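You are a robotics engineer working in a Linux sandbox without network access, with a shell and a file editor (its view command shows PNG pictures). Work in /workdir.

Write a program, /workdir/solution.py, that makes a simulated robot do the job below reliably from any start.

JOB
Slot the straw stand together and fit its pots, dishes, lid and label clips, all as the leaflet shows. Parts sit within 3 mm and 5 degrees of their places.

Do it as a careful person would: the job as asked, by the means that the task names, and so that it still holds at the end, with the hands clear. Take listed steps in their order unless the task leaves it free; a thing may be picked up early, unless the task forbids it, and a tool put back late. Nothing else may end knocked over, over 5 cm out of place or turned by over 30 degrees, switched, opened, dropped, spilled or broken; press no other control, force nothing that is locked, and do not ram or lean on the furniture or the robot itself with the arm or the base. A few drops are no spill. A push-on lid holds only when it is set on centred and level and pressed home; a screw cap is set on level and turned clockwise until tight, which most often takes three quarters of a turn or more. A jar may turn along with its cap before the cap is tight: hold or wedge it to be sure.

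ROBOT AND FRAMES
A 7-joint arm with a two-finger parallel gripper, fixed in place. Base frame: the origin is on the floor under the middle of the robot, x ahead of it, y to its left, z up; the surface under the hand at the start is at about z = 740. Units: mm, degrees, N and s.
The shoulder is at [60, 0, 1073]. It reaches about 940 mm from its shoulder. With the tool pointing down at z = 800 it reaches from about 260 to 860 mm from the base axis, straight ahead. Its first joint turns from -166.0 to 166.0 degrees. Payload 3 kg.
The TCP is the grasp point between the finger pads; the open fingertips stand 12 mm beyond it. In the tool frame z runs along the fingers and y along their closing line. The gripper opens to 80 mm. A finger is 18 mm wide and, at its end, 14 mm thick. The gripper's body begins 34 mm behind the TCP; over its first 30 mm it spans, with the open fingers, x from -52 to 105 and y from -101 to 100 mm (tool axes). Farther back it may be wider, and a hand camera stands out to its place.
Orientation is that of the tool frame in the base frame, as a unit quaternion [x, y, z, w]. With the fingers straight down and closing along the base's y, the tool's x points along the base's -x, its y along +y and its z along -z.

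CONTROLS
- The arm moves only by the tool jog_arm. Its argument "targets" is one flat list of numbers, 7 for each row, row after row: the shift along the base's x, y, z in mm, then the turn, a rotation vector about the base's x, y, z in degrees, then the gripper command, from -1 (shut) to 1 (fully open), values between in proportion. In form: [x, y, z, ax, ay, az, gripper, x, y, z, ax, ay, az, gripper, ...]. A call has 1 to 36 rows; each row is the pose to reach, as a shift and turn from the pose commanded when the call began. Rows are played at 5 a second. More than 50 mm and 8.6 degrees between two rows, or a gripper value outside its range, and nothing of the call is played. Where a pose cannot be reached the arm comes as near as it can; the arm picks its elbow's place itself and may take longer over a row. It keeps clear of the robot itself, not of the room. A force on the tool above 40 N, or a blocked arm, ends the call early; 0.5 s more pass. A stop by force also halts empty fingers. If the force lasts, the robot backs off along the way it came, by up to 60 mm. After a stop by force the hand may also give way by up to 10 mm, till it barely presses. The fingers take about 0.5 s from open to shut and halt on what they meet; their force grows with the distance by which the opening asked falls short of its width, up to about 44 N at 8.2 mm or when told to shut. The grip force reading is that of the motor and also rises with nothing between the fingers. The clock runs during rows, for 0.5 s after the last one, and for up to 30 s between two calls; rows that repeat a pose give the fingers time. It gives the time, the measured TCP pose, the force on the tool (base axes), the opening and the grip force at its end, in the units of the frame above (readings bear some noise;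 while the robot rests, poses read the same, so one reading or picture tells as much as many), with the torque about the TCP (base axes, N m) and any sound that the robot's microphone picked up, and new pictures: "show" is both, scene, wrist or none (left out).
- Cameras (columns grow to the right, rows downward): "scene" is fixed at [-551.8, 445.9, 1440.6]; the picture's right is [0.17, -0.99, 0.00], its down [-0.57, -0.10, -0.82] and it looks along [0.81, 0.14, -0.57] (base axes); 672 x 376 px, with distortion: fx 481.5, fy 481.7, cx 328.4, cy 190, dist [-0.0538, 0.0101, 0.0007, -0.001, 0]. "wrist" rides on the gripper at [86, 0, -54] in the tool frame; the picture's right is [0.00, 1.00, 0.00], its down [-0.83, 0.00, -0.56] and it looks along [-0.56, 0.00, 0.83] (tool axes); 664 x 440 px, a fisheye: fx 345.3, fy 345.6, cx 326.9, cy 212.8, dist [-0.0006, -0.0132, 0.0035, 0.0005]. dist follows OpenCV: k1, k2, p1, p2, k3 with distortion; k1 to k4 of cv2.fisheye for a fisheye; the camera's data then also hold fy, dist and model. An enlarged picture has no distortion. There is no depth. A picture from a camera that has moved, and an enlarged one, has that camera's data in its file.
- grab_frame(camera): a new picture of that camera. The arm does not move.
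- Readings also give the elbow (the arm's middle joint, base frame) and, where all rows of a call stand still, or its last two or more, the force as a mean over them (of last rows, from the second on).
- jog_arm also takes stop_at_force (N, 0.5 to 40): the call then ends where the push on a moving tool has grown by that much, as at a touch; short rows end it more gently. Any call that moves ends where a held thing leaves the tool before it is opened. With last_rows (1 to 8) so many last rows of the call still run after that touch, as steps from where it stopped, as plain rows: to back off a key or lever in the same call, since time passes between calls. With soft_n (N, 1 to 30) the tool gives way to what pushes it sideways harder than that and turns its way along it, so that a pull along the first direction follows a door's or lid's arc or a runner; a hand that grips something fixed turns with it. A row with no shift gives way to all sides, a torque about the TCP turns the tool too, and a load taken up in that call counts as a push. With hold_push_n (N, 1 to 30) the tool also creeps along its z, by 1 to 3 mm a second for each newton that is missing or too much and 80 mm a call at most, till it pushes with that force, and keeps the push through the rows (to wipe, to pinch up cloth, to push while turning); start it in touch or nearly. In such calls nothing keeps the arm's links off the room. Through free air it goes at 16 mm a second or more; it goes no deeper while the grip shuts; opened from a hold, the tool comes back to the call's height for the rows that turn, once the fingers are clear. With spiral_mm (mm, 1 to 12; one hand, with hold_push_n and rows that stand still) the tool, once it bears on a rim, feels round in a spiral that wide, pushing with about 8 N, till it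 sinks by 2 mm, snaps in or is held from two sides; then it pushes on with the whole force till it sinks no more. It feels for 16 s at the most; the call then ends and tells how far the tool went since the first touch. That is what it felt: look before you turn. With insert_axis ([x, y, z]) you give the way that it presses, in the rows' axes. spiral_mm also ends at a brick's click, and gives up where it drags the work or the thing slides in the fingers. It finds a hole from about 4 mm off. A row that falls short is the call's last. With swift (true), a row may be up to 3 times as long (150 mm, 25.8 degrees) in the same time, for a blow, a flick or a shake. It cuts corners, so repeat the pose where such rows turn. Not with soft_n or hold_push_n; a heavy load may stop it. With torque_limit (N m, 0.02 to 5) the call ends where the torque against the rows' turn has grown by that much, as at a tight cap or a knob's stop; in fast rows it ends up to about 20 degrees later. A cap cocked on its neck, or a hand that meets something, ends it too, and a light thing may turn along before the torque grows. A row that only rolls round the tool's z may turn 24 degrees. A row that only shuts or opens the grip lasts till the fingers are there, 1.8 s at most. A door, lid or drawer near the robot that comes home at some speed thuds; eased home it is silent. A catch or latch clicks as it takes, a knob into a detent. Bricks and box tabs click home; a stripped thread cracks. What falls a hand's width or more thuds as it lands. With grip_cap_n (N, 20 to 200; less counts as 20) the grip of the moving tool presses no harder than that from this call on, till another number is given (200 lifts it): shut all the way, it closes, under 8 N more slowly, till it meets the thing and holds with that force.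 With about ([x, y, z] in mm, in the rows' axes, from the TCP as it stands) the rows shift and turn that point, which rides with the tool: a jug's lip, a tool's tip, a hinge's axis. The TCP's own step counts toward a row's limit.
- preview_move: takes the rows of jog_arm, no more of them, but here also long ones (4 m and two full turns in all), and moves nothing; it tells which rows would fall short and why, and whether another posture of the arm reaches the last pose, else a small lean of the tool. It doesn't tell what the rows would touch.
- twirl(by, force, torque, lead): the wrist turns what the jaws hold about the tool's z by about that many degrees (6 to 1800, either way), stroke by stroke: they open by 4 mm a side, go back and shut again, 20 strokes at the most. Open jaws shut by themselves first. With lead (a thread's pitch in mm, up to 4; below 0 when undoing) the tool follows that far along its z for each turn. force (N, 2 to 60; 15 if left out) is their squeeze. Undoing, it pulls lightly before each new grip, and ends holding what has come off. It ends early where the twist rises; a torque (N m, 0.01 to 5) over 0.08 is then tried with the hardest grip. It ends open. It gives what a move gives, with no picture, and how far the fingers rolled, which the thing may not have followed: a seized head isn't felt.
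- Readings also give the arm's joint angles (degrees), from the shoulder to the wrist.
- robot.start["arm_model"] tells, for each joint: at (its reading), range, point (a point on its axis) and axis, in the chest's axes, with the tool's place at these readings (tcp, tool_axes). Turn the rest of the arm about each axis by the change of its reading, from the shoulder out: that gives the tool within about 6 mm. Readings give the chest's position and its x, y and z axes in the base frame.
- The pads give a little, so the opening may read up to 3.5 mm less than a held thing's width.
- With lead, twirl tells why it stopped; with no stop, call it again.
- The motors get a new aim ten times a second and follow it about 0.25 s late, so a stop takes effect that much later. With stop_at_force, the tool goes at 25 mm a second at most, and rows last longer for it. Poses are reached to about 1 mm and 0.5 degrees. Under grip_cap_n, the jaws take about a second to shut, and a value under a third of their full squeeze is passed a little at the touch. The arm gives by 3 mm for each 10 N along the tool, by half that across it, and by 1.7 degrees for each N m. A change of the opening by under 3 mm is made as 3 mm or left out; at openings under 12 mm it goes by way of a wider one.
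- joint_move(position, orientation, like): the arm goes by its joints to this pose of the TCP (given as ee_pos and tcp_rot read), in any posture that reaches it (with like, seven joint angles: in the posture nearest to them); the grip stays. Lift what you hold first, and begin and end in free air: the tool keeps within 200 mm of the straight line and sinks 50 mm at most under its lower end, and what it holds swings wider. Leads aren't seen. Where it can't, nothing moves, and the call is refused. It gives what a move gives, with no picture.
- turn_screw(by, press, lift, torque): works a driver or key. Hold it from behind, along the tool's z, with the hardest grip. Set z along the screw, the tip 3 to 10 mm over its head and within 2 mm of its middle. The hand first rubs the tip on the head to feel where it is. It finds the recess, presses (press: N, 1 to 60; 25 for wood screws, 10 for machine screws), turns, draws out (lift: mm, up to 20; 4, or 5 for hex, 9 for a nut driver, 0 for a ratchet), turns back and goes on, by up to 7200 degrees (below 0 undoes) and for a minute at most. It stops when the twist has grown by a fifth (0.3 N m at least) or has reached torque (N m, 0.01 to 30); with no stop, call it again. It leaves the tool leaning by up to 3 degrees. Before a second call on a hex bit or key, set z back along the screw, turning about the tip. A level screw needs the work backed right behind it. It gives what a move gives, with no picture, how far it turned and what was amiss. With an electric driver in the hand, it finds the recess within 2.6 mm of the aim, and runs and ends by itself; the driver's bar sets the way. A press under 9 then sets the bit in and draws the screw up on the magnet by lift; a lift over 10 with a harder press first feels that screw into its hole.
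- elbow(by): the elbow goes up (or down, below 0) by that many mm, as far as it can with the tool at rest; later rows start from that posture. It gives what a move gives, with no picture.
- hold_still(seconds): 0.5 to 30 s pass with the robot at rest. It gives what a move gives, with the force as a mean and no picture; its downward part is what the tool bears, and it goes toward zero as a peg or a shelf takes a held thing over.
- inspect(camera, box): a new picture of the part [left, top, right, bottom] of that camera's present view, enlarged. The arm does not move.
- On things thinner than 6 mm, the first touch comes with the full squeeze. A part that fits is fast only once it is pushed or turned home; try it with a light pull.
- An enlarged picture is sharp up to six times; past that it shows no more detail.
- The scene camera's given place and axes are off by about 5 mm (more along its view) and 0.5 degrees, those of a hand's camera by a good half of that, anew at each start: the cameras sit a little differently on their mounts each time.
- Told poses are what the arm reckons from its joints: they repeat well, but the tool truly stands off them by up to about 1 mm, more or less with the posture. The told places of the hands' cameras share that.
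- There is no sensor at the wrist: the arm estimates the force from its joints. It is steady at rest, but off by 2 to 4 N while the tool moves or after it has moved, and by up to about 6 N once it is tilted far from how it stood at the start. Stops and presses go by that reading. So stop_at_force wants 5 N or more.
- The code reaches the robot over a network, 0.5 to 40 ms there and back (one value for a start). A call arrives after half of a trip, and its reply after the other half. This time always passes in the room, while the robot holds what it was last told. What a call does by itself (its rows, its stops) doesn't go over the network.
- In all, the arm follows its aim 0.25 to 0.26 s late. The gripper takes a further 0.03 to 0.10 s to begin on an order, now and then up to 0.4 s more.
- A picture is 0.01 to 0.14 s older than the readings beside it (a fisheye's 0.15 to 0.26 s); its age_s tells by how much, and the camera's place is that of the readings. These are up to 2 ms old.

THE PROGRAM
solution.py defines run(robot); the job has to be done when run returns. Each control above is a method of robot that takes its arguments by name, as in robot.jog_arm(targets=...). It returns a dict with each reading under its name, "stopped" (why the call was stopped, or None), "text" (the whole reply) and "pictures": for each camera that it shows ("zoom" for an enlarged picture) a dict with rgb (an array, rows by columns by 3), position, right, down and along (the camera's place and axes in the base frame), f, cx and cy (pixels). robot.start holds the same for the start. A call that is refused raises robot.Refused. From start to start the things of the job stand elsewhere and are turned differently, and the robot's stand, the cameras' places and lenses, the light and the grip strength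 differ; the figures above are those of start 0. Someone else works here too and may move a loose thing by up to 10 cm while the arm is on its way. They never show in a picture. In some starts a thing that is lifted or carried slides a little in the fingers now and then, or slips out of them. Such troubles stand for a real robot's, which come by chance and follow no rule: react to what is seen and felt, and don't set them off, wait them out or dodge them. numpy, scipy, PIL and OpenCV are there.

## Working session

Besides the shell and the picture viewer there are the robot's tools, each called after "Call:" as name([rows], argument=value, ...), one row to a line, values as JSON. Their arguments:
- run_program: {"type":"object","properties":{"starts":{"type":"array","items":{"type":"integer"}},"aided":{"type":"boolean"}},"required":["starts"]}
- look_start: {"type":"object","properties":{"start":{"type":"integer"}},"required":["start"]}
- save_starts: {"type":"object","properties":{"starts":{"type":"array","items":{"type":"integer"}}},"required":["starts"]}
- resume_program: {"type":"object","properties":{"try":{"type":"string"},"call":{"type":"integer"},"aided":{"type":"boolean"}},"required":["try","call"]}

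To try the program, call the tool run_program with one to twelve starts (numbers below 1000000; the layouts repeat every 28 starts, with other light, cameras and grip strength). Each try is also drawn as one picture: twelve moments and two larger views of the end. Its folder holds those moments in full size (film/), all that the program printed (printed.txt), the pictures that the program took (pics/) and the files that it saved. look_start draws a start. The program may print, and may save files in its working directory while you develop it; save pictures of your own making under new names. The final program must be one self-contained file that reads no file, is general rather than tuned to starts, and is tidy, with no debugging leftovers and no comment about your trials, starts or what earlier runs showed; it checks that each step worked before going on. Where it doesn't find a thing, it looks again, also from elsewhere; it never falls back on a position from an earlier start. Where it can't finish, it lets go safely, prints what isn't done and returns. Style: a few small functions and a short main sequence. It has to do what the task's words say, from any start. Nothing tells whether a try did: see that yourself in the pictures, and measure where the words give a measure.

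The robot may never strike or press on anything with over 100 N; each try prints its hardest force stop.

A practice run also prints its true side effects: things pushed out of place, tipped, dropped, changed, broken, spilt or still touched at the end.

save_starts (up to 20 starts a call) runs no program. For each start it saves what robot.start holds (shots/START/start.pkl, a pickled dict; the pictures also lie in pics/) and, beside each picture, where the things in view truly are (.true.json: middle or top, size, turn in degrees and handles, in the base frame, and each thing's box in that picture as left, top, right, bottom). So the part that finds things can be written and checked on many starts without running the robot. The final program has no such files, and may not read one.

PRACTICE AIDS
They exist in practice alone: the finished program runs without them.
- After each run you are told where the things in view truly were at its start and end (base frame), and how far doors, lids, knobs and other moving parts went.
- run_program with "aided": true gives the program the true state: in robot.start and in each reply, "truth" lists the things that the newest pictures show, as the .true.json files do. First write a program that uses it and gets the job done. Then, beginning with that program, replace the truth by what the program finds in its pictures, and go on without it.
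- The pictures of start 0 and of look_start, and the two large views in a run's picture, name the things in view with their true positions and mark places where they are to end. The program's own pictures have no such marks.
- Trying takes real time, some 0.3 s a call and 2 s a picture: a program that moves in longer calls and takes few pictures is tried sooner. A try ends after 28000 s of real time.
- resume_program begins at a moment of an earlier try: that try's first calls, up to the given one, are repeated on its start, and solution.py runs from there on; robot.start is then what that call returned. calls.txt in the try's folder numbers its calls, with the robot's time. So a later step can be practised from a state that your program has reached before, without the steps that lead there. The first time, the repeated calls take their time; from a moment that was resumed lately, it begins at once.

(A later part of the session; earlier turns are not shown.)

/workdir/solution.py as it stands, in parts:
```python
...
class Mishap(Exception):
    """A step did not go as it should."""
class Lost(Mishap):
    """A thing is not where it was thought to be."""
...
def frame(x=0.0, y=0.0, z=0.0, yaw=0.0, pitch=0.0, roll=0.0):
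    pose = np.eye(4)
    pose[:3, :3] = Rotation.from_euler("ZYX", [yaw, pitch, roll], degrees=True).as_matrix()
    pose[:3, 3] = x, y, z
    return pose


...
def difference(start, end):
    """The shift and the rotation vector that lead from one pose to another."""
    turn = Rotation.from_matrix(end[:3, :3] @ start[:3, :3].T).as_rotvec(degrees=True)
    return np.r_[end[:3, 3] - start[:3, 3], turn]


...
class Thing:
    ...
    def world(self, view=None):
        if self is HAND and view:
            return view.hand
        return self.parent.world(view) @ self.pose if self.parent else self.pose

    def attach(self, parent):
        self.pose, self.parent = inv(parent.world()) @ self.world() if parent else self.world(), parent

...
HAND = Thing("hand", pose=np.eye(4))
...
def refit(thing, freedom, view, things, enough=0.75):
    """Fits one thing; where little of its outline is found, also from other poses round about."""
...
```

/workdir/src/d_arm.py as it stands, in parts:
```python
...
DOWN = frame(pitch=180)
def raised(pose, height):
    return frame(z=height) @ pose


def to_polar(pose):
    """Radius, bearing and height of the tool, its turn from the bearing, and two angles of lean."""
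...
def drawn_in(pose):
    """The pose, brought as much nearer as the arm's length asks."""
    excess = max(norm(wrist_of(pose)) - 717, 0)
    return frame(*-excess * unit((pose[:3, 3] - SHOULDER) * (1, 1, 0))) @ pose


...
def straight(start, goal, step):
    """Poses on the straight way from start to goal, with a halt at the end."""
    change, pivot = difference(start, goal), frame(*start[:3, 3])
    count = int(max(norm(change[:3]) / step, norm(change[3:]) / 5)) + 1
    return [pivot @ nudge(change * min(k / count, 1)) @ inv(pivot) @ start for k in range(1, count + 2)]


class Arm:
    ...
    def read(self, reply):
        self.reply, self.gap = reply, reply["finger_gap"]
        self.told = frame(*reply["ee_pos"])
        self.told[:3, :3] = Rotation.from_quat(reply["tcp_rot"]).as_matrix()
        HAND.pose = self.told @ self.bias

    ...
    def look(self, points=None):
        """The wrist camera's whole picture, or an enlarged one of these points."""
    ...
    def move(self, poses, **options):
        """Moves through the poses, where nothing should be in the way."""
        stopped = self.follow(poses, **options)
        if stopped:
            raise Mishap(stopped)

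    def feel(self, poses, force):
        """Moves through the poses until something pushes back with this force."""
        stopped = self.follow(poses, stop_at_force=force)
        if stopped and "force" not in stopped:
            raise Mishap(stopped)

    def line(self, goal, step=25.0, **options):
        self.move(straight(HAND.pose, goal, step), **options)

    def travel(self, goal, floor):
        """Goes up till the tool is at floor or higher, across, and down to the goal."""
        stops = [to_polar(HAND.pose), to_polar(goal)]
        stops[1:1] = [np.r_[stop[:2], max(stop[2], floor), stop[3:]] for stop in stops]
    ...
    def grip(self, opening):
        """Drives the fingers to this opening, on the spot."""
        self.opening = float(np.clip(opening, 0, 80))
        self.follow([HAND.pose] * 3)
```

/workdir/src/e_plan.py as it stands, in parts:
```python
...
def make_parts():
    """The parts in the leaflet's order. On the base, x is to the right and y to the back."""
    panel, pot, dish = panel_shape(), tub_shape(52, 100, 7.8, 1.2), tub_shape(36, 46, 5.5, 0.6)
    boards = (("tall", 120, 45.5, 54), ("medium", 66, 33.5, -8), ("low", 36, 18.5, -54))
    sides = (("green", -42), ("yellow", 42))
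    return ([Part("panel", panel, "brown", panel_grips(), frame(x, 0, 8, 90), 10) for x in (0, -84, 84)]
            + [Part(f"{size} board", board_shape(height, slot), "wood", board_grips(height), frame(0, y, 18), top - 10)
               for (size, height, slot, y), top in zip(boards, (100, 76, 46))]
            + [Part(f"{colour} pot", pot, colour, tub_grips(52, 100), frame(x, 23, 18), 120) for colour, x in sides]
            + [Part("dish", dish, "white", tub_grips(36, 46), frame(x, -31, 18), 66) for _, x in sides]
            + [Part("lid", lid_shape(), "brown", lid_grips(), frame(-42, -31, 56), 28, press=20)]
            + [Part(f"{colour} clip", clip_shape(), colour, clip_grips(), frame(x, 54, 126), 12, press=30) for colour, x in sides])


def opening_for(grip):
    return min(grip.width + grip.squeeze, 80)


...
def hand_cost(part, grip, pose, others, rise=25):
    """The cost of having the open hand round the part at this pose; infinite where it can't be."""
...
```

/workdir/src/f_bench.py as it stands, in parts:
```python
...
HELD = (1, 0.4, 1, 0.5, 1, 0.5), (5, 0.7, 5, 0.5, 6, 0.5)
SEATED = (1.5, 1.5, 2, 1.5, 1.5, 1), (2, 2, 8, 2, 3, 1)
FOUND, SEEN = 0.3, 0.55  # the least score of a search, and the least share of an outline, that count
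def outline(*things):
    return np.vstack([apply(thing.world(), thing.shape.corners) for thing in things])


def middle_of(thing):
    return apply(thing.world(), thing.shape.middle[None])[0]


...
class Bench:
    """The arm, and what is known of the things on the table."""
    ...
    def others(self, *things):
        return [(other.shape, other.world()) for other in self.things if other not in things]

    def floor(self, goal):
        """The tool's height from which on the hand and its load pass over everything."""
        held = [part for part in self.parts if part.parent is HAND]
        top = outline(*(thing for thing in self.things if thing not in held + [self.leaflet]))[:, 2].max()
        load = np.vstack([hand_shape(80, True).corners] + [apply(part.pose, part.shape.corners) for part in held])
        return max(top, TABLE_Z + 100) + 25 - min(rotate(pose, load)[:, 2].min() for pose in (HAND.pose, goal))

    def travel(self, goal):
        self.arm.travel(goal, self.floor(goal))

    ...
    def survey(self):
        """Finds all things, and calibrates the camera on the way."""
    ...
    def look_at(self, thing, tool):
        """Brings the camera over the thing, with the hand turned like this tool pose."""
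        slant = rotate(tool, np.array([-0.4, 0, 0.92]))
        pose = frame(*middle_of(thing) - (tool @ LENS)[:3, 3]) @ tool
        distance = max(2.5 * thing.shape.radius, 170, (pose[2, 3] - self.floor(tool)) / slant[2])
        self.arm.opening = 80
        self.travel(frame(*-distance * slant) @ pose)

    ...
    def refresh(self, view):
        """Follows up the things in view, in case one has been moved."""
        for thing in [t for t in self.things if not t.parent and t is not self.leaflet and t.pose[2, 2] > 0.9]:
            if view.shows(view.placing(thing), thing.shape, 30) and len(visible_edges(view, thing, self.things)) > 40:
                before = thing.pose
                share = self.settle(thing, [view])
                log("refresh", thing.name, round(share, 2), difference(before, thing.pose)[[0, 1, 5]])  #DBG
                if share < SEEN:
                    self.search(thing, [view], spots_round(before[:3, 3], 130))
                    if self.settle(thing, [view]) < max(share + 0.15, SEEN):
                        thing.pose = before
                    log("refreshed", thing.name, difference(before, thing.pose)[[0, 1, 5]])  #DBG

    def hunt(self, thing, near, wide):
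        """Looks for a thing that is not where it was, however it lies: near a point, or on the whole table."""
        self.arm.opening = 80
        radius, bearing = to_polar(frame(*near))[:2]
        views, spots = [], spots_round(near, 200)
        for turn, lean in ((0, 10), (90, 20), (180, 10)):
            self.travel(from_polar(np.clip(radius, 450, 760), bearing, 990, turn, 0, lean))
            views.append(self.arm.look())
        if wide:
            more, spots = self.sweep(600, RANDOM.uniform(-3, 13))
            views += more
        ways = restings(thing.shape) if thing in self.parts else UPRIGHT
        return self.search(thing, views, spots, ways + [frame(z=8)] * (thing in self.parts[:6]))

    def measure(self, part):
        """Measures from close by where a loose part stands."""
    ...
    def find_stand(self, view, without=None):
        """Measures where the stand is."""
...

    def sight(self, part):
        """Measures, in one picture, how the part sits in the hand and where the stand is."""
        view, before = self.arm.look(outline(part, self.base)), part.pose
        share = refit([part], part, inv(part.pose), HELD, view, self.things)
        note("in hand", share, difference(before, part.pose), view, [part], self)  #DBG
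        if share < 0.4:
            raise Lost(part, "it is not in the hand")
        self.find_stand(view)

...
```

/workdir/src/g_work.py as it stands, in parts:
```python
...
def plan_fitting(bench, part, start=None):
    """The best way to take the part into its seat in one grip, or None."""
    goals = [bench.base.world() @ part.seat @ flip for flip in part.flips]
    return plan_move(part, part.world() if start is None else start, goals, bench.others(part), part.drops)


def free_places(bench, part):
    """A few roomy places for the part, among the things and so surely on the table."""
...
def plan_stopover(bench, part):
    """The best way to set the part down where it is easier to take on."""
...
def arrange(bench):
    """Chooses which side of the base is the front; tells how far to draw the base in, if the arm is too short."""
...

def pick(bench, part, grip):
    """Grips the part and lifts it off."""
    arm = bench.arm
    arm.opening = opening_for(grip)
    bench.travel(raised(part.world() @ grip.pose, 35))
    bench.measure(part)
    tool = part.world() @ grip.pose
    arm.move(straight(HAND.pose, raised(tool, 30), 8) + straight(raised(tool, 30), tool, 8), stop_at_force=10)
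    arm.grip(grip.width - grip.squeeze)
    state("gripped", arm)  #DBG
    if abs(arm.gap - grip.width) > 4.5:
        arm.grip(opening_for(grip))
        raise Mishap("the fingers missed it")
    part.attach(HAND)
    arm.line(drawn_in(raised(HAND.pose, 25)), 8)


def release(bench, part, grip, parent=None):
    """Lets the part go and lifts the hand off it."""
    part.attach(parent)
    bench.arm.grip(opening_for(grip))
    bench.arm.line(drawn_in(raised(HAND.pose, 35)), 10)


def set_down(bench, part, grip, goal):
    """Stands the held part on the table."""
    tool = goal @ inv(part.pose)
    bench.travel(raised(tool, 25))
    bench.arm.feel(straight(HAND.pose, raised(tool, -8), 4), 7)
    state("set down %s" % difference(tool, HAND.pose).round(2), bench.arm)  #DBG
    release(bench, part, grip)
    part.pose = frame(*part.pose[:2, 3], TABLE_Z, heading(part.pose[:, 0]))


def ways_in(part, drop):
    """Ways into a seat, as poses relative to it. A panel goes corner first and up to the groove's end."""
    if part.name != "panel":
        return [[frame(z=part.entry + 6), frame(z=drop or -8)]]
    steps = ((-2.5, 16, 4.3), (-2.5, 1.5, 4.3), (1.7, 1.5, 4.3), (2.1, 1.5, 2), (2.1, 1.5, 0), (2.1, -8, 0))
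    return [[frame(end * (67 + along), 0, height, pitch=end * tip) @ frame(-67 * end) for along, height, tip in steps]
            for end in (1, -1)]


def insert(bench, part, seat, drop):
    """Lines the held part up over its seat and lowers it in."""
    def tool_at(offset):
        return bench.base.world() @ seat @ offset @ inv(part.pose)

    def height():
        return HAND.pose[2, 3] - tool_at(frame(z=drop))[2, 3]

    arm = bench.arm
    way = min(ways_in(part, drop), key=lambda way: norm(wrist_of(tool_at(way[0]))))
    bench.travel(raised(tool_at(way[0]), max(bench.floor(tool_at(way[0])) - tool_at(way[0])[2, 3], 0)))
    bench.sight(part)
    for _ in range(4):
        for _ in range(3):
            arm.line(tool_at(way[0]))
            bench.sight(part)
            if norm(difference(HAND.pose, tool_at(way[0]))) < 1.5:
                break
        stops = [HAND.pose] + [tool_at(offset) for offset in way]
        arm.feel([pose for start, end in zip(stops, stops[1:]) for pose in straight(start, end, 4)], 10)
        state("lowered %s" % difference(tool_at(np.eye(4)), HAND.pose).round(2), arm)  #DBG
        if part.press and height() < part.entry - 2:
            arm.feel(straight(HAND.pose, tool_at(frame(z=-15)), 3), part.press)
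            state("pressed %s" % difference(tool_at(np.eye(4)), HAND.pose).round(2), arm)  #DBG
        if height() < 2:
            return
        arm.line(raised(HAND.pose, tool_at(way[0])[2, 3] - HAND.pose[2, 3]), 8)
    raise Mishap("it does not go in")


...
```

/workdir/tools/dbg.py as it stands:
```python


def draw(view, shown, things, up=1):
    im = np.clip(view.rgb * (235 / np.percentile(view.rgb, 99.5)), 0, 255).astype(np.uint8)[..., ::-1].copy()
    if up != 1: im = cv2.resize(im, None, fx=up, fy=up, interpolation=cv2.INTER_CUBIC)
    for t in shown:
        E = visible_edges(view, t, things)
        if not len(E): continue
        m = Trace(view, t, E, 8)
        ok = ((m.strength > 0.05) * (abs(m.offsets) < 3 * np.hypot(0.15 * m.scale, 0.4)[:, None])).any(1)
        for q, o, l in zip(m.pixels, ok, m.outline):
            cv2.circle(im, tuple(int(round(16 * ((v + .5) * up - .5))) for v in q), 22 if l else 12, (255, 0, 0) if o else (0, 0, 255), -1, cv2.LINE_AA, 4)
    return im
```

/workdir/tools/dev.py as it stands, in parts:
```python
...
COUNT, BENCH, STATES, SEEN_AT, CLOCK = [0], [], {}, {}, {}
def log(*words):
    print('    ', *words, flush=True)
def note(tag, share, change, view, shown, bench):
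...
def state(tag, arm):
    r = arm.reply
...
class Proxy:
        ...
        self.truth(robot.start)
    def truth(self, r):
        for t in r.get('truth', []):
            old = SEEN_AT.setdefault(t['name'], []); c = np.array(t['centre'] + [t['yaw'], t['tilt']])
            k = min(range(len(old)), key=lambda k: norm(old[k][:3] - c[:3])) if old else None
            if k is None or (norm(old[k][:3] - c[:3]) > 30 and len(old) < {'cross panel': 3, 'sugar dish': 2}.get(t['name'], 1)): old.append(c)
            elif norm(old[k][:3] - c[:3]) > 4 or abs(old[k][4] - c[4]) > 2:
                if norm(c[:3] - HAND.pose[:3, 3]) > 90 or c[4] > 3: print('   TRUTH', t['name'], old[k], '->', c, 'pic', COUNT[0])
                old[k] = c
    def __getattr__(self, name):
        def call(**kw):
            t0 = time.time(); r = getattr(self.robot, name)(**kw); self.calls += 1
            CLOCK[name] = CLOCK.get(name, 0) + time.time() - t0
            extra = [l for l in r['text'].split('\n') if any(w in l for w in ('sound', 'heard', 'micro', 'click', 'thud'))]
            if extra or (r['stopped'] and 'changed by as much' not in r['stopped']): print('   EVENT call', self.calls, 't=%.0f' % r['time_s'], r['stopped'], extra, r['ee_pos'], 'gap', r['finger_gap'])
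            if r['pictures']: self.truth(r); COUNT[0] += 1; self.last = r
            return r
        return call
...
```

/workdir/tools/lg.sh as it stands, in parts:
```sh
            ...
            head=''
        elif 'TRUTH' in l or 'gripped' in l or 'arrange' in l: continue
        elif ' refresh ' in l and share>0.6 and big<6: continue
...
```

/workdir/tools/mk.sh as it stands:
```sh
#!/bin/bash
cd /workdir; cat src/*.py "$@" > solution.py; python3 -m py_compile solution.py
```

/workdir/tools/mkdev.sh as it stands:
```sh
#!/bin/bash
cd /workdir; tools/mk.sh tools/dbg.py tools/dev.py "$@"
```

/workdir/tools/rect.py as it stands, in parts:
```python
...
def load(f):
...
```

```bash
cd /workdir; python3 - <<'E'
s=open('src/d_arm.py').read()
s=s.replace('''    def line(self, goal, step=25.0, **options):
        self.move(straight(HAND.pose, goal, step), **options)
''','''    def line(self, goal, step=25.0, **options):
        self.move(straight(HAND.pose, goal, step), **options)

    def lift(self, height):
        self.line(drawn_in(raised(HAND.pose, height)), 10)
''')
open('src/d_arm.py','w').write(s)

s=open('src/e_plan.py').read()
s=s.replace("12, press=30)","12, press=15)")
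open('src/e_plan.py','w').write(s)

s=open('src/f_bench.py').read()
old=s[s.index("    def sight(self"):]
s=s.replace(old,'''    def sight(self, part, *others):
        """Measures how the part sits in the hand, in a picture that also shows the others."""
        view, before = self.arm.look(outline(part, *others)), part.pose
        share = refit([part], part, inv(part.pose), HELD, view, self.things)
        note("in hand", share, difference(before, part.pose), view, [part], self)  #DBG
        if share < 0.4:
            raise Lost(part, "it is not in the hand")
        return view

    def check(self, part, seat):
        """Measures how a part sits in the stand, and makes sure that it is home."""
        tools = [self.base.world() @ frame(yaw=yaw) @ DOWN for yaw in (55, 125)]
        self.look_at(part, min(tools, key=lambda tool: abs(to_polar(tool)[3] - 45)))
        view, middle = self.arm.look(outline(part, self.base)), frame(*part.shape.middle)
        self.find_stand(view, part)
        share = refit([part], part, np.eye(4), SEATED, view, self.things)
        off = difference(seat @ middle, part.pose @ middle)
        note("checked", share, off, view, [part], self)  #DBG
        if share < SEEN:
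            raise Lost(part, "it is not in its place")
        if norm(off[:3]) > 2.4 or norm(off[3:]) > 4:
            raise Mishap("it is not home")
        part.pose = seat
''')
open('src/f_bench.py','w').write(s)

s=open('src/g_work.py').read()
old=s[s.index("def pick("):s.index("def ways_in(")]
s=s.replace(old,'''def pick(bench, part, grip):
    """Grips the part and lifts it off."""
    arm = bench.arm
    arm.opening = opening_for(grip)
    bench.travel(raised(part.world() @ grip.pose, 35))
    bench.measure(part)
    tool = part.world() @ grip.pose
    arm.feel(straight(HAND.pose, raised(tool, 30), 8) + straight(raised(tool, 30), tool, 8), 10)
    if norm(difference(HAND.pose, tool)[:3]) > 2:
        state("short %s" % difference(HAND.pose, tool).round(1), arm)  #DBG
        arm.feel(straight(HAND.pose, tool, 4), 10)
    if norm(difference(HAND.pose, tool)[:3]) > 3:
        raise Mishap("the hand met something")
    arm.grip(grip.width - grip.squeeze)
    state("gripped", arm)  #DBG
    if abs(arm.gap - grip.width) > 4.5:
        arm.grip(opening_for(grip))
        raise Mishap("the fingers missed it")
    part.attach(HAND)
    bench.grip = grip
    arm.lift(25)


def release(bench, part, parent=None):
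    """Lets the part go and lifts the hand off it."""
    part.attach(parent)
    bench.arm.grip(opening_for(bench.grip))
    bench.arm.lift(35)


def set_down(bench, part, goal):
    """Stands the held part on the table."""
    bench.travel(raised(goal @ inv(part.pose), 25))
    bench.sight(part)
    tool = goal @ inv(part.pose)
    bench.arm.feel(straight(HAND.pose, raised(tool, 15), 5) + straight(raised(tool, 15), raised(tool, -8), 4), 8)
    state("set down %s" % difference(tool, HAND.pose).round(2), bench.arm)  #DBG
    release(bench, part)
    part.pose = goal


def put_aside(bench, part):
    """Stands the held part on the best free place that the present grip allows."""
    goals = [place @ frame(yaw=yaw) for place in free_places(bench, part) for yaw in range(0, 360, 30)]
    set_down(bench, part, min(goals, key=lambda goal: hand_cost(part, bench.grip, goal, bench.others(part))
                              + norm(difference(goal, part.world())) / 300))


''')
old=s[s.index("    bench.sight(part)\n    for _ in range(4):"):]
s=s.replace(old,'''    bench.find_stand(bench.sight(part, bench.base))
    for attempt in (1, 2, 3):
        for _ in range(3):
            arm.line(tool_at(way[0]))
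            bench.find_stand(bench.sight(part, bench.base))
            if norm(difference(HAND.pose, tool_at(way[0]))) < 1.5:
                break
        stops = [HAND.pose] + [tool_at(offset) for offset in way]
        arm.feel([pose for start, end in zip(stops, stops[1:]) for pose in straight(start, end, 4)], 10)
        state("lowered %s" % difference(tool_at(np.eye(4)), HAND.pose).round(2), arm)  #DBG
        if part.press and height() < part.entry - 2:
            arm.feel(straight(HAND.pose, tool_at(frame(z=-15)), 3), min(attempt * part.press, 38))
            state("pressed %s" % difference(tool_at(np.eye(4)), HAND.pose).round(2), arm)  #DBG
        if height() < 2.5:
            return
        arm.lift(tool_at(way[0])[2, 3] - HAND.pose[2, 3])
    raise Mishap("it does not go in")


def install(bench, part):
    """Takes one part to its seat, by way of a handier place if need be, and checks how it sits."""
    for _ in range(4):
        plan = plan_fitting(bench, part)
        direct, plan = bool(plan), plan or plan_stopover(bench, part)
        bench.look_at(part, part.world() @ plan.grip.pose)
        before = part.world()
        bench.refresh(bench.arm.look())
        if norm(difference(before, part.world())) > 10:
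            continue
        log("==", part.name, direct, round(plan.cost, 1), plan.grip.width, to_polar(plan.grip.pose)[5].round(), plan.grip.pose[:3, 3], plan.drop, to_polar(part.world() @ plan.grip.pose).round(), to_polar(plan.goal @ plan.grip.pose).round())  #DBG
        seat = min((part.seat @ flip for flip in part.flips), key=lambda seat: norm(difference(bench.base.world() @ seat, plan.goal)))
        pick(bench, part, plan.grip)
        if not direct:
            set_down(bench, part, plan.goal)
            continue
        insert(bench, part, seat, plan.drop)
        if bench.shift is not None:
            bench.arm.line(bench.base.pose @ bench.shift @ inv(bench.base.pose) @ HAND.pose, 4, stop_at_force=15)
            bench.base.pose, bench.shift = bench.base.pose @ bench.shift, None
        release(bench, part, bench.base)
        part.pose = seat
        return bench.check(part, seat)
    raise Mishap("it could not be taken")


def recover(bench, part, trouble, attempt):
    """Frees the hand after a mishap and finds again what was lost."""
    lost = trouble.thing if isinstance(trouble, Lost) else None
    if part.parent is HAND and (lost is part or abs(bench.arm.gap - bench.grip.width) > 4.5):
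        lost = part
        part.attach(None)
    elif lost and lost.parent in bench.rests and attempt % 2 == 0:
        lost = lost.parent
    near = middle_of(lost or part)
    bench.arm.lift(max(bench.floor(HAND.pose) - HAND.pose[2, 3], 0))
    if lost:
        bench.hunt(lost, near, attempt > 1)
    if part.parent is HAND:
        put_aside(bench, part)


def run(robot):
    bench = Bench(robot)
    done = []
    try:
        bench.survey()
        bench.shift = arrange(bench)
        for part in bench.parts:
            trouble = None
            for attempt in range(6):
                try:
                    if trouble:
                        recover(bench, part, trouble, attempt - 1)
                    install(bench, part)
                    break
                except Mishap as mishap:
                    print(f"{part.name}: {mishap}")
                    trouble = mishap
            else:
                raise Mishap(f"the {part.name} could not be fitted")
            done.append(part)
    except (Mishap, robot.Refused) as trouble:
        print(f"Stopped: {trouble}. Not fitted:", ", ".join(part.name for part in bench.parts if part not in done))
    bench.arm.lift(1050 - HAND.pose[2, 3])
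''')
open('src/g_work.py','w').write(s)

s=open('src/f_bench.py').read()
s=s.replace('''        self.arm.opening = 80
        radius, bearing = to_polar(frame(*near))[:2]''','''        radius, bearing = to_polar(frame(*near))[:2]''')
s=s.replace('''        self.arm.opening = 80
        self.travel(frame(*-distance * slant) @ pose)''','''        self.arm.opening = 80
        self.travel(frame(*-distance * slant) @ pose)''')
s=s.replace('''        """Looks for a thing that is not where it was, however it lies: near a point, or on the whole table."""
''','''        """Looks for a thing that is not where it was, however it lies: near a point, or on the whole table."""
        if not any(part.parent is HAND for part in self.parts):
            self.arm.opening = 80
''')
open('src/f_bench.py','w').write(s)

s=open('tools/dev.py').read()
old=s[s.index("    def truth(self, r):"):s.index("    def __getattr__")]
s=s.replace(old,'''    def truth(self, r):
        held = [p for p in BENCH[0].parts if p.parent is HAND] if BENCH else []
        mine = {'cross panel': 'panel', 'sugar dish': 'dish', 'dish lid': 'lid', 'stand base': 'base'}
        for t in r.get('truth', []):
            name = mine.get(t['name'], ' '.join(t['name'].split()[::2]) if len(t['name'].split()) == 3 else t['name'])
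            same = [x for x in BENCH[0].things if x.name == name and x.pose is not None] if BENCH else []
            if same and COUNT[0] > 12:
                x = min(same, key=lambda x: norm(middle_of(x) - t['centre'])); e = (t['centre'] - middle_of(x)) @ x.world()[:3, :3]
                tilt = np.degrees(np.arccos(min(x.world()[2, 2], 1)))
                if (norm(e) > (5 if x in held else 12) or abs(tilt - t['tilt']) > 2.5) and norm(SEEN_AT.get(x, 0) - np.r_[t['centre'], t['tilt']]) > 4:
                    SEEN_AT[x] = np.r_[t['centre'], t['tilt']]
                    print('   TRUTH', name, 'held' * (x in held), 'off', e.round(), 'at', t['centre'], 'yaw', t['yaw'], 'tilt', t['tilt'], 'believed', round(tilt), 'pic', COUNT[0] + 1)
''')
s=s.replace("            if r['pictures']: self.truth(r); COUNT[0] += 1; self.last = r","            if r['pictures']: self.truth(r); COUNT[0] += 1; self.last = r")
open('tools/dev.py','w').write(s)
s=open('tools/lg.sh').read()
s=s.replace("elif 'TRUTH' in l or 'gripped' in l","elif 'gripped' in l")
open('tools/lg.sh','w').write(s)
E
cat tools/t11.py | head -30; tools/mkdev.sh; python3 -m pyflakes solution.py 2>/dev/null | head
```

```text
exec(open('tools/load.py').read()); exec(open('tools/layouts.py').read())
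class R: pass
def offline_bench(s):
    r=R(); r.start=pickle.load(open(f'shots/{s%28}/start.pkl','rb')); return Bench(r)
def truth_bench(s):
    b=offline_bench(s); T=layout(s); b.base.pose=T['base'][0]
    for t in b.rests: t.pose=T[t.name][0]
    for p in b.parts[6:]: p.pose=T[p.name].pop(0) if T.get(p.name) else frame(0,-600,740)
    b.things=[b.base]+b.rests+b.parts
    return b
if __name__=='__main__':
  for s in map(int,sys.argv[1:]):
    b=truth_bench(s); t0=time.time(); shift=arrange(b); print(s,None if shift is None else difference(np.eye(4),shift),'%.0fs'%(time.time()-t0))
    for k,p in enumerate(b.parts):
        if not plan_fitting(b,p):
            t0=time.time(); w=plan_stopover(b,p); p.pose=w.goal; p.parent=None; v=plan_fitting(b,p)
            print('   stopover',p.name,round(w.cost,1),w.grip.width,to_polar(w.grip.pose)[5],to_polar(w.goal)[:2].round(),v and round(v.cost,1),'%.0fs'%(time.time()-t0))
        if k==0 and shift is not None: b.base.pose=b.base.pose@shift
        p.pose,p.parent=p.seat,b.base
```

```bash
cd /workdir; sed -i 's/ and t is not self.leaflet and t.pose\[2, 2\] > 0.9\]/ and t is not self.leaflet]/' src/f_bench.py; tools/mkdev.sh
```

```text
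(no output)
```

Call:
run_program(starts=[29,31,35,43], aided=true)

```text
start 29: the program ran to its end; ended at 606 s after 338 calls; force stops 1, the hardest at 40 N; side effects: none; picture: runs/014_start29/film.png
truly, at the start (base frame, mm): stand base middle [548.0, 436.0, 749.0], turned -43.0 degrees; cross panel middle [365.0, 700.0, 798.0], turned -23.0 degrees; low slotted board middle [677.0, 196.0, 766.0], turned -35.0 degrees; cross panel middle [413.0, 679.0, 798.0], turned -23.0 degrees; medium slotted board middle [707.0, 239.0, 781.0], turned -35.0 degrees; cross panel middle [461.0, 658.0, 798.0], turned -23.0 degrees; tall slotted board middle [737.0, 281.0, 808.0], turned -35.0 degrees; green straw pot middle [295.0, 519.0, 790.0], turned -55.0 degrees; sugar dish middle [722.0, 474.0, 763.0], turned -95.0 degrees; green label clip middle [239.0, 606.0, 757.0], turned -154.0 degrees; yellow straw pot middle [301.0, 824.0, 790.0], turned -102.0 degrees; sugar dish middle [364.0, 384.0, 763.0], turned 173.0 degrees; yellow label clip middle [209.0, 685.0, 757.0], turned 62.0 degrees; dish lid middle [436.0, 330.0, 754.0], turned 65.0 degrees; board rest middle [707.0, 239.0, 751.0], turned -35.0 degrees
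truly, at the end (base frame, mm): stand base middle [545.0, 434.0, 749.0], turned -43.0 degrees; cross panel middle [545.0, 434.0, 798.0], turned -43.0 degrees; low slotted board middle [509.0, 394.0, 776.0], turned -43.0 degrees; cross panel middle [484.0, 491.0, 798.0], turned -43.0 degrees; medium slotted board middle [540.0, 428.0, 791.0], turned -43.0 degrees; cross panel middle [607.0, 377.0, 798.0], turned -43.0 degrees; tall slotted board middle [582.0, 474.0, 818.0], turned -43.0 degrees; green straw pot middle [530.0, 479.0, 808.0], turned 137.0 degrees; sugar dish middle [494.0, 440.0, 781.0], turned -43.0 degrees; green label clip middle [552.0, 502.0, 883.0], turned 137.0 degrees; yellow straw pot middle [591.0, 422.0, 808.0], turned -43.0 degrees; sugar dish middle [555.0, 382.0, 781.0], turned 137.0 degrees; yellow label clip middle [614.0, 444.0, 883.0], turned -43.0 degrees; dish lid middle [494.0, 440.0, 811.0], turned 137.0 degrees; board rest middle [707.0, 239.0, 751.0], turned -35.0 degrees; panel rest middle [413.0, 680.0, 751.0], turned 66.0 degrees

start 31: the program ran to its end; ended at 636 s after 350 calls; force stops 0; side effects: none; picture: runs/014_start31/film.png
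truly, at the start (base frame, mm): stand base middle [577.0, 435.0, 749.0], turned 52.0 degrees; cross panel middle [305.0, 586.0, 798.0], turned -38.0 degrees; low slotted board middle [750.0, 162.0, 766.0], turned -33.0 degrees; cross panel middle [346.0, 554.0, 798.0], turned -38.0 degrees; medium slotted board middle [778.0, 205.0, 781.0], turned -33.0 degrees; cross panel middle [388.0, 522.0, 798.0], turned -38.0 degrees; tall slotted board middle [806.0, 249.0, 808.0], turned -33.0 degrees; green straw pot middle [140.0, 639.0, 790.0], turned -29.0 degrees; sugar dish middle [674.0, 38.0, 763.0], turned -103.0 degrees; green label clip middle [196.0, 571.0, 757.0], turned 48.0 degrees; yellow straw pot middle [414.0, 327.0, 790.0], turned 59.0 degrees; sugar dish middle [601.0, 177.0, 763.0], turned -176.0 degrees; yellow label clip middle [506.0, 586.0, 757.0], turned -80.0 degrees; dish lid middle [495.0, 245.0, 754.0], turned 6.0 degrees
truly, at the end (base frame, mm): stand base middle [574.0, 437.0, 749.0], turned 52.0 degrees; cross panel middle [574.0, 437.0, 798.0], turned -128.0 degrees; low slotted board middle [532.0, 471.0, 776.0], turned 52.0 degrees; cross panel middle [627.0, 503.0, 798.0], turned -128.0 degrees; medium slotted board middle [568.0, 442.0, 791.0], turned -128.0 degrees; cross panel middle [522.0, 371.0, 798.0], turned -128.0 degrees; tall slotted board middle [617.0, 404.0, 818.0], turned 52.0 degrees; green straw pot middle [619.0, 454.0, 808.0], turned -128.0 degrees; sugar dish middle [524.0, 424.0, 781.0], turned 52.0 degrees; green label clip middle [644.0, 437.0, 883.0], turned 52.0 degrees; yellow straw pot middle [568.0, 390.0, 808.0], turned 52.0 degrees; sugar dish middle [577.0, 489.0, 781.0], turned -129.0 degrees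; yellow label clip middle [591.0, 370.0, 883.0], turned -128.0 degrees; dish lid middle [577.0, 489.0, 811.0], turned -129.0 degrees; board rest middle [778.0, 205.0, 751.0], turned -33.0 degrees; panel rest middle [347.0, 553.0, 751.0], turned 52.0 degrees

start 35: the program ran to its end; ended at 583 s after 290 calls; force stops 0; side effects: none; picture: runs/014_start35/film.png
truly, at the start (base frame, mm): stand base middle [598.0, 344.0, 749.0], turned 139.0 degrees; cross panel middle [389.0, 537.0, 798.0], turned -42.0 degrees; low slotted board middle [744.0, 96.0, 766.0], turned -52.0 degrees; cross panel middle [427.0, 502.0, 798.0], turned -42.0 degrees; medium slotted board middle [785.0, 129.0, 781.0], turned -52.0 degrees; cross panel middle [466.0, 467.0, 798.0], turned -42.0 degrees; tall slotted board middle [825.0, 161.0, 808.0], turned -52.0 degrees; green straw pot middle [266.0, 471.0, 790.0], turned -87.0 degrees; sugar dish middle [451.0, 252.0, 763.0], turned -137.0 degrees; green label clip middle [574.0, 568.0, 757.0], turned -29.0 degrees; yellow straw pot middle [453.0, 653.0, 790.0], turned -139.0 degrees; sugar dish middle [845.0, 428.0, 763.0], turned -34.0 degrees; yellow label clip middle [387.0, 352.0, 757.0], turned -11.0 degrees; dish lid middle [568.0, 186.0, 754.0], turned 144.0 degrees; panel rest middle [427.0, 502.0, 751.0], turned 48.0 degrees
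truly, at the end (base frame, mm): stand base middle [594.0, 342.0, 749.0], turned 138.0 degrees; cross panel middle [594.0, 342.0, 798.0], turned -42.0 degrees; low slotted board middle [558.0, 301.0, 776.0], turned 138.0 degrees; cross panel middle [532.0, 398.0, 798.0], turned -42.0 degrees; medium slotted board middle [589.0, 336.0, 791.0], turned 138.0 degrees; cross panel middle [657.0, 286.0, 798.0], turned -42.0 degrees; tall slotted board middle [631.0, 382.0, 818.0], turned -42.0 degrees; green straw pot middle [578.0, 388.0, 808.0], turned -42.0 degrees; sugar dish middle [543.0, 347.0, 781.0], turned -42.0 degrees; green label clip middle [574.0, 568.0, 757.0], turned -29.0 degrees; yellow straw pot middle [641.0, 332.0, 808.0], turned 138.0 degrees; sugar dish middle [845.0, 428.0, 763.0], turned -34.0 degrees; yellow label clip middle [387.0, 352.0, 757.0], turned -11.0 degrees; dish lid middle [568.0, 186.0, 754.0], turned 144.0 degrees; leaflet middle [629.0, 770.0, 873.0], turned -33.0 degrees; board rest middle [784.0, 129.0, 751.0], turned -51.0 degrees

start 43: the program ran to its end; ended at 695 s after 377 calls; force stops 0; side effects: none; picture: runs/014_start43/film.png
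truly, at the start (base frame, mm): stand base middle [491.0, 433.0, 749.0], turned -64.0 degrees; cross panel middle [269.0, 673.0, 798.0], turned -52.0 degrees; low slotted board middle [695.0, 250.0, 766.0], turned -45.0 degrees; cross panel middle [301.0, 632.0, 798.0], turned -52.0 degrees; medium slotted board middle [732.0, 286.0, 781.0], turned -45.0 degrees; cross panel middle [333.0, 591.0, 798.0], turned -52.0 degrees; tall slotted board middle [769.0, 323.0, 808.0], turned -45.0 degrees; green straw pot middle [660.0, 552.0, 790.0], turned 149.0 degrees; sugar dish middle [588.0, 265.0, 763.0], turned -52.0 degrees; green label clip middle [553.0, 611.0, 757.0], turned -33.0 degrees; yellow straw pot middle [277.0, 810.0, 790.0], turned -24.0 degrees; sugar dish middle [793.0, 439.0, 763.0], turned -23.0 degrees; yellow label clip middle [171.0, 702.0, 757.0], turned -151.0 degrees; dish lid middle [636.0, 146.0, 754.0], turned 105.0 degrees; panel rest middle [301.0, 632.0, 751.0], turned 38.0 degrees
truly, at the end (base frame, mm): stand base middle [485.0, 430.0, 749.0], turned -64.0 degrees; cross panel middle [485.0, 431.0, 798.0], turned 116.0 degrees; low slotted board middle [533.0, 455.0, 776.0], turned 116.0 degrees; cross panel middle [522.0, 355.0, 798.0], turned 116.0 degrees; medium slotted board middle [492.0, 434.0, 791.0], turned -64.0 degrees; cross panel middle [448.0, 506.0, 798.0], turned 116.0 degrees; tall slotted board middle [436.0, 407.0, 818.0], turned 116.0 degrees; green straw pot middle [483.0, 383.0, 808.0], turned -64.0 degrees; sugar dish middle [532.0, 408.0, 781.0], turned -63.0 degrees; green label clip middle [454.0, 370.0, 883.0], turned -64.0 degrees; yellow straw pot middle [445.0, 458.0, 808.0], turned -63.0 degrees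; sugar dish middle [494.0, 483.0, 781.0], turned 117.0 degrees; yellow label clip middle [417.0, 445.0, 883.0], turned -64.0 degrees; dish lid middle [532.0, 407.0, 811.0], turned -64.0 degrees; panel rest middle [301.0, 633.0, 751.0], turned 37.0 degrees
```

```bash
cd /workdir; tools/lg.sh '014_*'
```

```text
----- 014_start29
 == panel True 0.0 8 0.0 [18. 0. 73.] 0 [782. 66. 821. 180. -0. 0.] [673. 42. 821. 185. -0. -0.]
 TRUTH leaflet off [22. 2. 0.] at [562.0, 890.0, 873.0] yaw -37.0 tilt 0 believed 0 pic 14
 == medium board True 7.0 8 0.0 [40. 0. 63.] 26 [714. 18. 811. 127. -0. 0.] [648. 38. 821. 99. 0. 0.]
 TRUTH medium board held off [ 2. -1. -4.] at [541.0, 426.0, 931.0] yaw -43.0 tilt 5 believed 0 pic 35
 35 in hand medium board 1.00 [ 4.84 0.29 3.63 -0. 4.58 0.11] t=263
 lowered [ 0.33 0.64 30.59 0.1 0.1 0.05] F [-3.0, -0.4, -2.1] gap 7.4 j [33, 34, 5, 104, 3, 43, -102] stopped in row 15:
 lowered [-0.02 -0.49 25.65 -0.24 0.03 0.05] F [1.2, 1.2, -0.7] gap 7.4 j [32, 34, 6, 104, 2, 43, -102]
 == low board True 2.8 8 0.0 [40. 0. 36.] 0 [674. 15. 784. 130. -0. 0.] [603. 38. 794. 100. -0. 0.]
 TRUTH low board held off [ 1. -0. -3.] at [509.0, 394.0, 918.0] yaw -43.0 tilt 3 believed 0 pic 41
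 TRUTH low board held off [-0. 0. -2.] at [509.0, 395.0, 816.0] yaw -43.0 tilt 3 believed 0 pic 42
 EVENT call 169 t=308 stopped in row 15: the force on the tool passed its limit at 40 N (the readings are from after the stop); the commanded pose is now the measured one
 refresh green pot 0.6 [-1.43 -0.88 -0.23]
 == lid True 4.7 17.4 -15.0 [ 0. 0. 28.] 0 [500. 41. 768. -67. -0. -15.] [618. 45. 824. 2. -0. -15.]
 65 measured lid 0.98 [1.64 0.13 0.12 0. 0. 0.08] t=505
 == yellow clip True 0.0 14.6 0.0 [ 0. 0. 28.] 0 [700. 78. 768. -16. 0. -0.] [710. 39. 894. -82. -0. 0.]
real 1467 s {'jog_arm': 1084, 'hold_still': 156, 'grab_frame': 37, 'inspect': 111}
----- 014_start31
 == panel True 0.0 8 0.0 [18. 0. 73.] 0 [652. 67. 821. 165. 0. 0.] [679. 39. 821. 103. 0. 0.]
 TRUTH leaflet off [24. 1. 0.] at [511.0, 899.0, 873.0] yaw -37.0 tilt 0 believed 0 pic 14
 == medium board True 7.0 8 0.0 [40. 0. 63.] 26 [774. 14. 811. 134. 0. 0.] [634. 40. 821. 11. 0. 0.]
 lowered [-0.38 -0.85 27.85 0.14 -0.15 -0.15] F [2.4, -2.1, 1.1] gap 7.7 j [36, 32, 4, 109, -3, 38, -10] stopped in row 15:
 == green pot True 0.7 40 0.0 [ 0. 0. 99.] 0 [644. 83. 839. -22. 0. 0.] [720. 39. 857. -77. -0. -0.]
 48 checked green pot 0.88 [-1.83 0.54 -1.27 -0.27 1.34 0.49] t=385
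 == lid True 1.5 17.4 0.0 [ 0. 0. 28.] 0 [499. 29. 768. 67. -0. 0.] [711. 44. 824. -82. -0. -0.]
 lowered [-2.54 2.27 10.15 0.32 0.03 0.41] F [0.8, -1.6, 1.0] gap 16.9 j [43, 45, 1, 86, 1, 48, 81] stopped in row 11:
 pressed [-0.24 2.17 3.15 0.28 -0.08 0.27] F [1.9, -0.3, 1.8] gap 16.9 j [43, 46, 0, 86, 1, 48, 81] stopped in row 8:
 TRUTH lid held off [ 0. -2. 2.] at [578.0, 489.0, 846.0] yaw -129.0 tilt 14 believed 0 pic 68
 68 in hand lid 0.95 [ -4.16 -0.05 -2.22 0.2 -12.27 -0.26] t=547
 lowered [ 0.19 1.17 1.53 -0.22 -0.12 0.07] F [-0.2, -1.9, -0.1] gap 16.9 j [36, 48, 6, 83, 10, 52, 72] stopped in row 13:
 == yellow clip True 0.0 14.6 0.0 [ 0. 0. 28.] 0 [737. 53. 768. 47. 0. -0.] [647. 35. 893. 17. -0. 0.]
real 1552 s {'jog_arm': 1170, 'hold_still': 163, 'grab_frame': 36, 'inspect': 102}
----- 014_start35
 == panel True 3.0 8 0.0 [12. 0. 73.] 0 [642. 58. 821. -11. -0. -0.] [651. 33. 821. 16. 0. -0.]
 TRUTH leaflet off [25. -0. 0.] at [629.0, 770.0, 873.0] yaw -33.0 tilt 0 believed 0 pic 14
 == panel True 0.0 8 0.0 [18. 0. 73.] 0 [641. 54. 821. 174. 0. 0.] [636. 40. 821. 189. -0. 0.]
 20 in hand panel 0.99 [-1.84 0.07 -0.4 -0.35 -0.48 -0.57] t=142
 == dish False 15.5 3 -35.0 [35.5 3.5 49.5] 0 [876. 31. 790. 25. 0. -35.] [808. 42. 790. -42. 0. -35.]
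 short [-0.6 -0.8 -3.2 0.1 -0.1 -0. ] F [2.0, -1.2, -0.3] gap 15.4 j [35, 80, -13, 40, 45, 34, -52]
dish: the hand met something
 == dish False 15.4 3 -35.0 [35.5 3.5 49.5] 0 [876. 31. 789. 25. 0. -35.] [808. 42. 790. -42. 0. -35.]
 EVENT call 252 t=476 stopped in row 7: the arm was blocked; the commanded pose is now the measured one [] [815.1, 445.7, 792.7] gap 14.6
dish: stopped in row 7: the arm was blocked; the commanded pose is now the measured one
 == dish False 15.4 3 -35.0 [35.5 3.5 49.5] 0 [877. 31. 789. 25. 0. -35.] [808. 42. 790. -42. 0. -35.]
 short [-0.9 -1.7 -5.6 -0.2 0.4 0.2] F [1.8, -1.1, -2.3] gap 14.6 j [35, 80, -12, 41, 44, 32, -51]
dish: the hand met something
 == dish False 15.5 3 -35.0 [35.5 3.5 49.5] 0 [877. 31. 789. 25. 0. -35.] [808. 42. 790. -42. 0. -35.]
 short [-0.9 -1.7 -4.5 -0. 0.4 -0.3] F [0.7, -0.9, 0.1] gap 15.1 j [35, 80, -13, 40, 46, 33, -52]
dish: the hand met something
 == dish False 15.5 3 -35.0 [35.5 3.5 49.5] 0 [877. 31. 789. 25. 0. -35.] [808. 42. 790. -42. 0. -35.]
 short [-0.1 -1.4 -4.8 0.1 0.3 -0.2] F [2.7, -0.9, -0.8] gap 14.9 j [34, 80, -11, 41, 43, 32, -52]
dish: the hand met something
 == dish False 15.4 3 -35.0 [35.5 3.5 49.5] 0 [877. 31. 789. 25. 0. -35.] [808. 42. 790. -42. 0. -35.]
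 short [-0.6 -1.5 -5.2 -0.2 0.4 0.1] F [2.2, -0.3, -0.4] gap 14.9 j [35, 80, -12, 41, 45, 33, -52]
dish: the hand met something
Stopped: the dish could not be fitted. Not fitted: dish, lid, green clip, yellow clip
real 1339 s {'jog_arm': 956, 'hold_still': 129, 'grab_frame': 39, 'inspect': 79}
----- 014_start43
 == panel True 0.0 8 0.0 [18. 0. 73.] 0 [721. 72. 821. 145. 0. 0.] [594. 46. 821. -20. 0. -0.]
 TRUTH leaflet off [23. 5. 0.] at [513.0, 919.0, 873.0] yaw -37.0 tilt 0 believed 0 pic 14
 15 in hand panel 0.98 [-2.14 0.35 -0.32 -0.29 -0.71 0.15] t=121
 == panel True 0.0 8 0.0 [18. 0. 73.] 0 [693. 68. 821. 149. 0. 0.] [569. 38. 821. -12. 0. 0.]
 20 in hand panel 0.98 [-2.66 0.19 1.17 -0.23 -0.17 0.06] t=159
 lowered [-1.69 -0.37 -1.62 -0.08 -0.03 -0.28] F [-0.2, -0.4, -1.7] gap 8.0 j [47, 27, -9, 124, 7, 30, 7] stopped in row 18:
 == panel True 0.0 8 0.0 [18. 0. 73.] 0 [668. 64. 821. 152. 0. 0.] [626. 53. 821. -28. 0. 0.]
 25 in hand panel 1.00 [-3.03 -0.52 1.62 -0.17 -0.29 0.51] t=197
 == low board True 2.8 8 0.0 [-40. 0. 36.] 0 [668. 25. 784. -70. 0. 0.] [645. 40. 794. 75. 0. 0.]
 42 checked low board 0.90 [0.58 0.45 1.13 3.51 0.82 0.2 ] t=326
 == dish False 2.3 36 5.0 [ 0. 0. 36.] 0 [591. 27. 776. -79. 0. 5.] [795. 41. 776. 139. 0. 5.]
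 refresh yellow clip 0.53 [-4.17 4.45 -1.16]
 search yellow clip [0.29 0.29 0.29 0.27] [717. 81. 740.] -208
 refreshed yellow clip [-9.21 8.48 -1.11]
 == dish True 4.7 40 -20.0 [ 0. 0. 48.] 0 [795. 41. 788. 49. 0. -20.] [622. 41. 806. 165. 0. -20.]
 TRUTH yellow clip off [ 1. -13. -0.] at [171.0, 702.0, 757.0] yaw -151.0 tilt 0 believed 0 pic 57
 == dish False 8.8 3 -20.0 [35.5 0. 41. ] 0 [834. 33. 781. 34. 0. -20.] [547. 23. 781. 157. 0. -20.]
 == green clip True 1.4 14.6 0.0 [ 0. 0. 28.] 0 [786. 51. 768. 96. -0. 0.] [542. 43. 894. 73. 0. 0.]
 refresh panel rest 0.53 [-3.05 -1.61 -0.43]
 search panel rest [0.59 0.59 0.37 0.35] [676. 69. 740.] -11
 refreshed panel rest [0. 0. 0.]
 refresh yellow clip 0.45 [0.27 0.67 5.02]
 search yellow clip [0.69 0.68 0.43 0.42] [712. 81. 740.] -19
 refreshed yellow clip [ 7.42 -11.56 1.47]
 refresh panel rest 0.52 [-2.45 -2.25 -0.32]
 search panel rest [0.59 0.59 0.36 0.3 ] [676. 69. 740.] -11
 refreshed panel rest [ 0.81 -6.99 -0.38]
 == yellow clip True 0.0 14.6 0.0 [ 0. 0. 28.] 0 [711. 81. 768. -52. 0. -0.] [567. 51. 894. 64. 0. 0.]
real 1619 s {'jog_arm': 1208, 'hold_still': 159, 'grab_frame': 42, 'inspect': 107}
```

```bash
cd /workdir; python3 - <<'E'
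import pickle
for s in (0,7,3):
    st=pickle.load(open(f'shots/{s}/start.pkl','rb')); m=st['arm_model']
    print({k:(v if k!='joints' else None) for k,v in m.items()} if isinstance(m,dict) else None)
    for j in (m['joints'] if isinstance(m,dict) else m): print(j)
    if s==0: print(st['text'][:1500])
    break
E
sed -n '240,256p' runs/014_start35/calls.txt | cut -c1-200; grep -n "j \[" runs/01[234]_*/printed.txt | sed 's/.*j \[//' | awk -F, '{print $2}' | sort -n | uniq -c | tail -12
```

```text
{'at': [39.02, -8.61, 0.06, 129.76, -0.03, 58.89, 39.05], 'range': [[-164.0, 164.0], [-99.0, 99.0], [-164.0, 164.0], [6.0, 174.0], [-164.0, 164.0], [-33.0, 179.0], [-209.0, 119.0]], 'point': [[60.0, 0.0, 0.0], [60.0, 0.0, 0.0], [23.2, -29.8, 312.4], [86.6, 21.6, 324.8], [374.8, 255.7, 196.8], [374.8, 255.7, 196.8], [443.1, 311.1, 89.7]], 'axis': [[0.0, 0.0, 1.0], [-0.6296, 0.777, 0.0], [-0.1163, -0.0942, 0.9887], [-0.6303, 0.7763, -0.0001], [0.6644, 0.5394, -0.5173], [-0.6305, 0.7762, -0.0006], [-0.0001, -0.0009, -1.0]], 'slides': [False, False, False, False, False, False, False], 'tcp': [443.1, 311.0, -10.3], 'tool_axes': [[-1.0, -0.0006, 0.0001], [-0.0006, 1.0, -0.0009], [-0.0001, -0.0009, -1.0]]}
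240 447.3 s jog_arm
241 448.4 s hold_still
242 448.4 s inspect
243 450.8 s jog_arm
244 451.7 s jog_arm
245 455.2 s jog_arm
246 468.8 s jog_arm
247 469.8 s hold_still
248 469.8 s grab_frame
249 472.2 s jog_arm
250 473.2 s hold_still
251 473.2 s inspect
252 475.6 s jog_arm
253 479.1 s jog_arm
254 493.1 s jog_arm
255 494.2 s hold_still
256 494.2 s grab_frame
      6  65
      7  66
      1  68
      3  69
      2  70
      3  71
      2  72
      1  74
      3  76
      3  77
      1  79
      8  80Traceback (most recent call last):
  File "<stdin>", line 5, in <module>
KeyError: 'joints'
```

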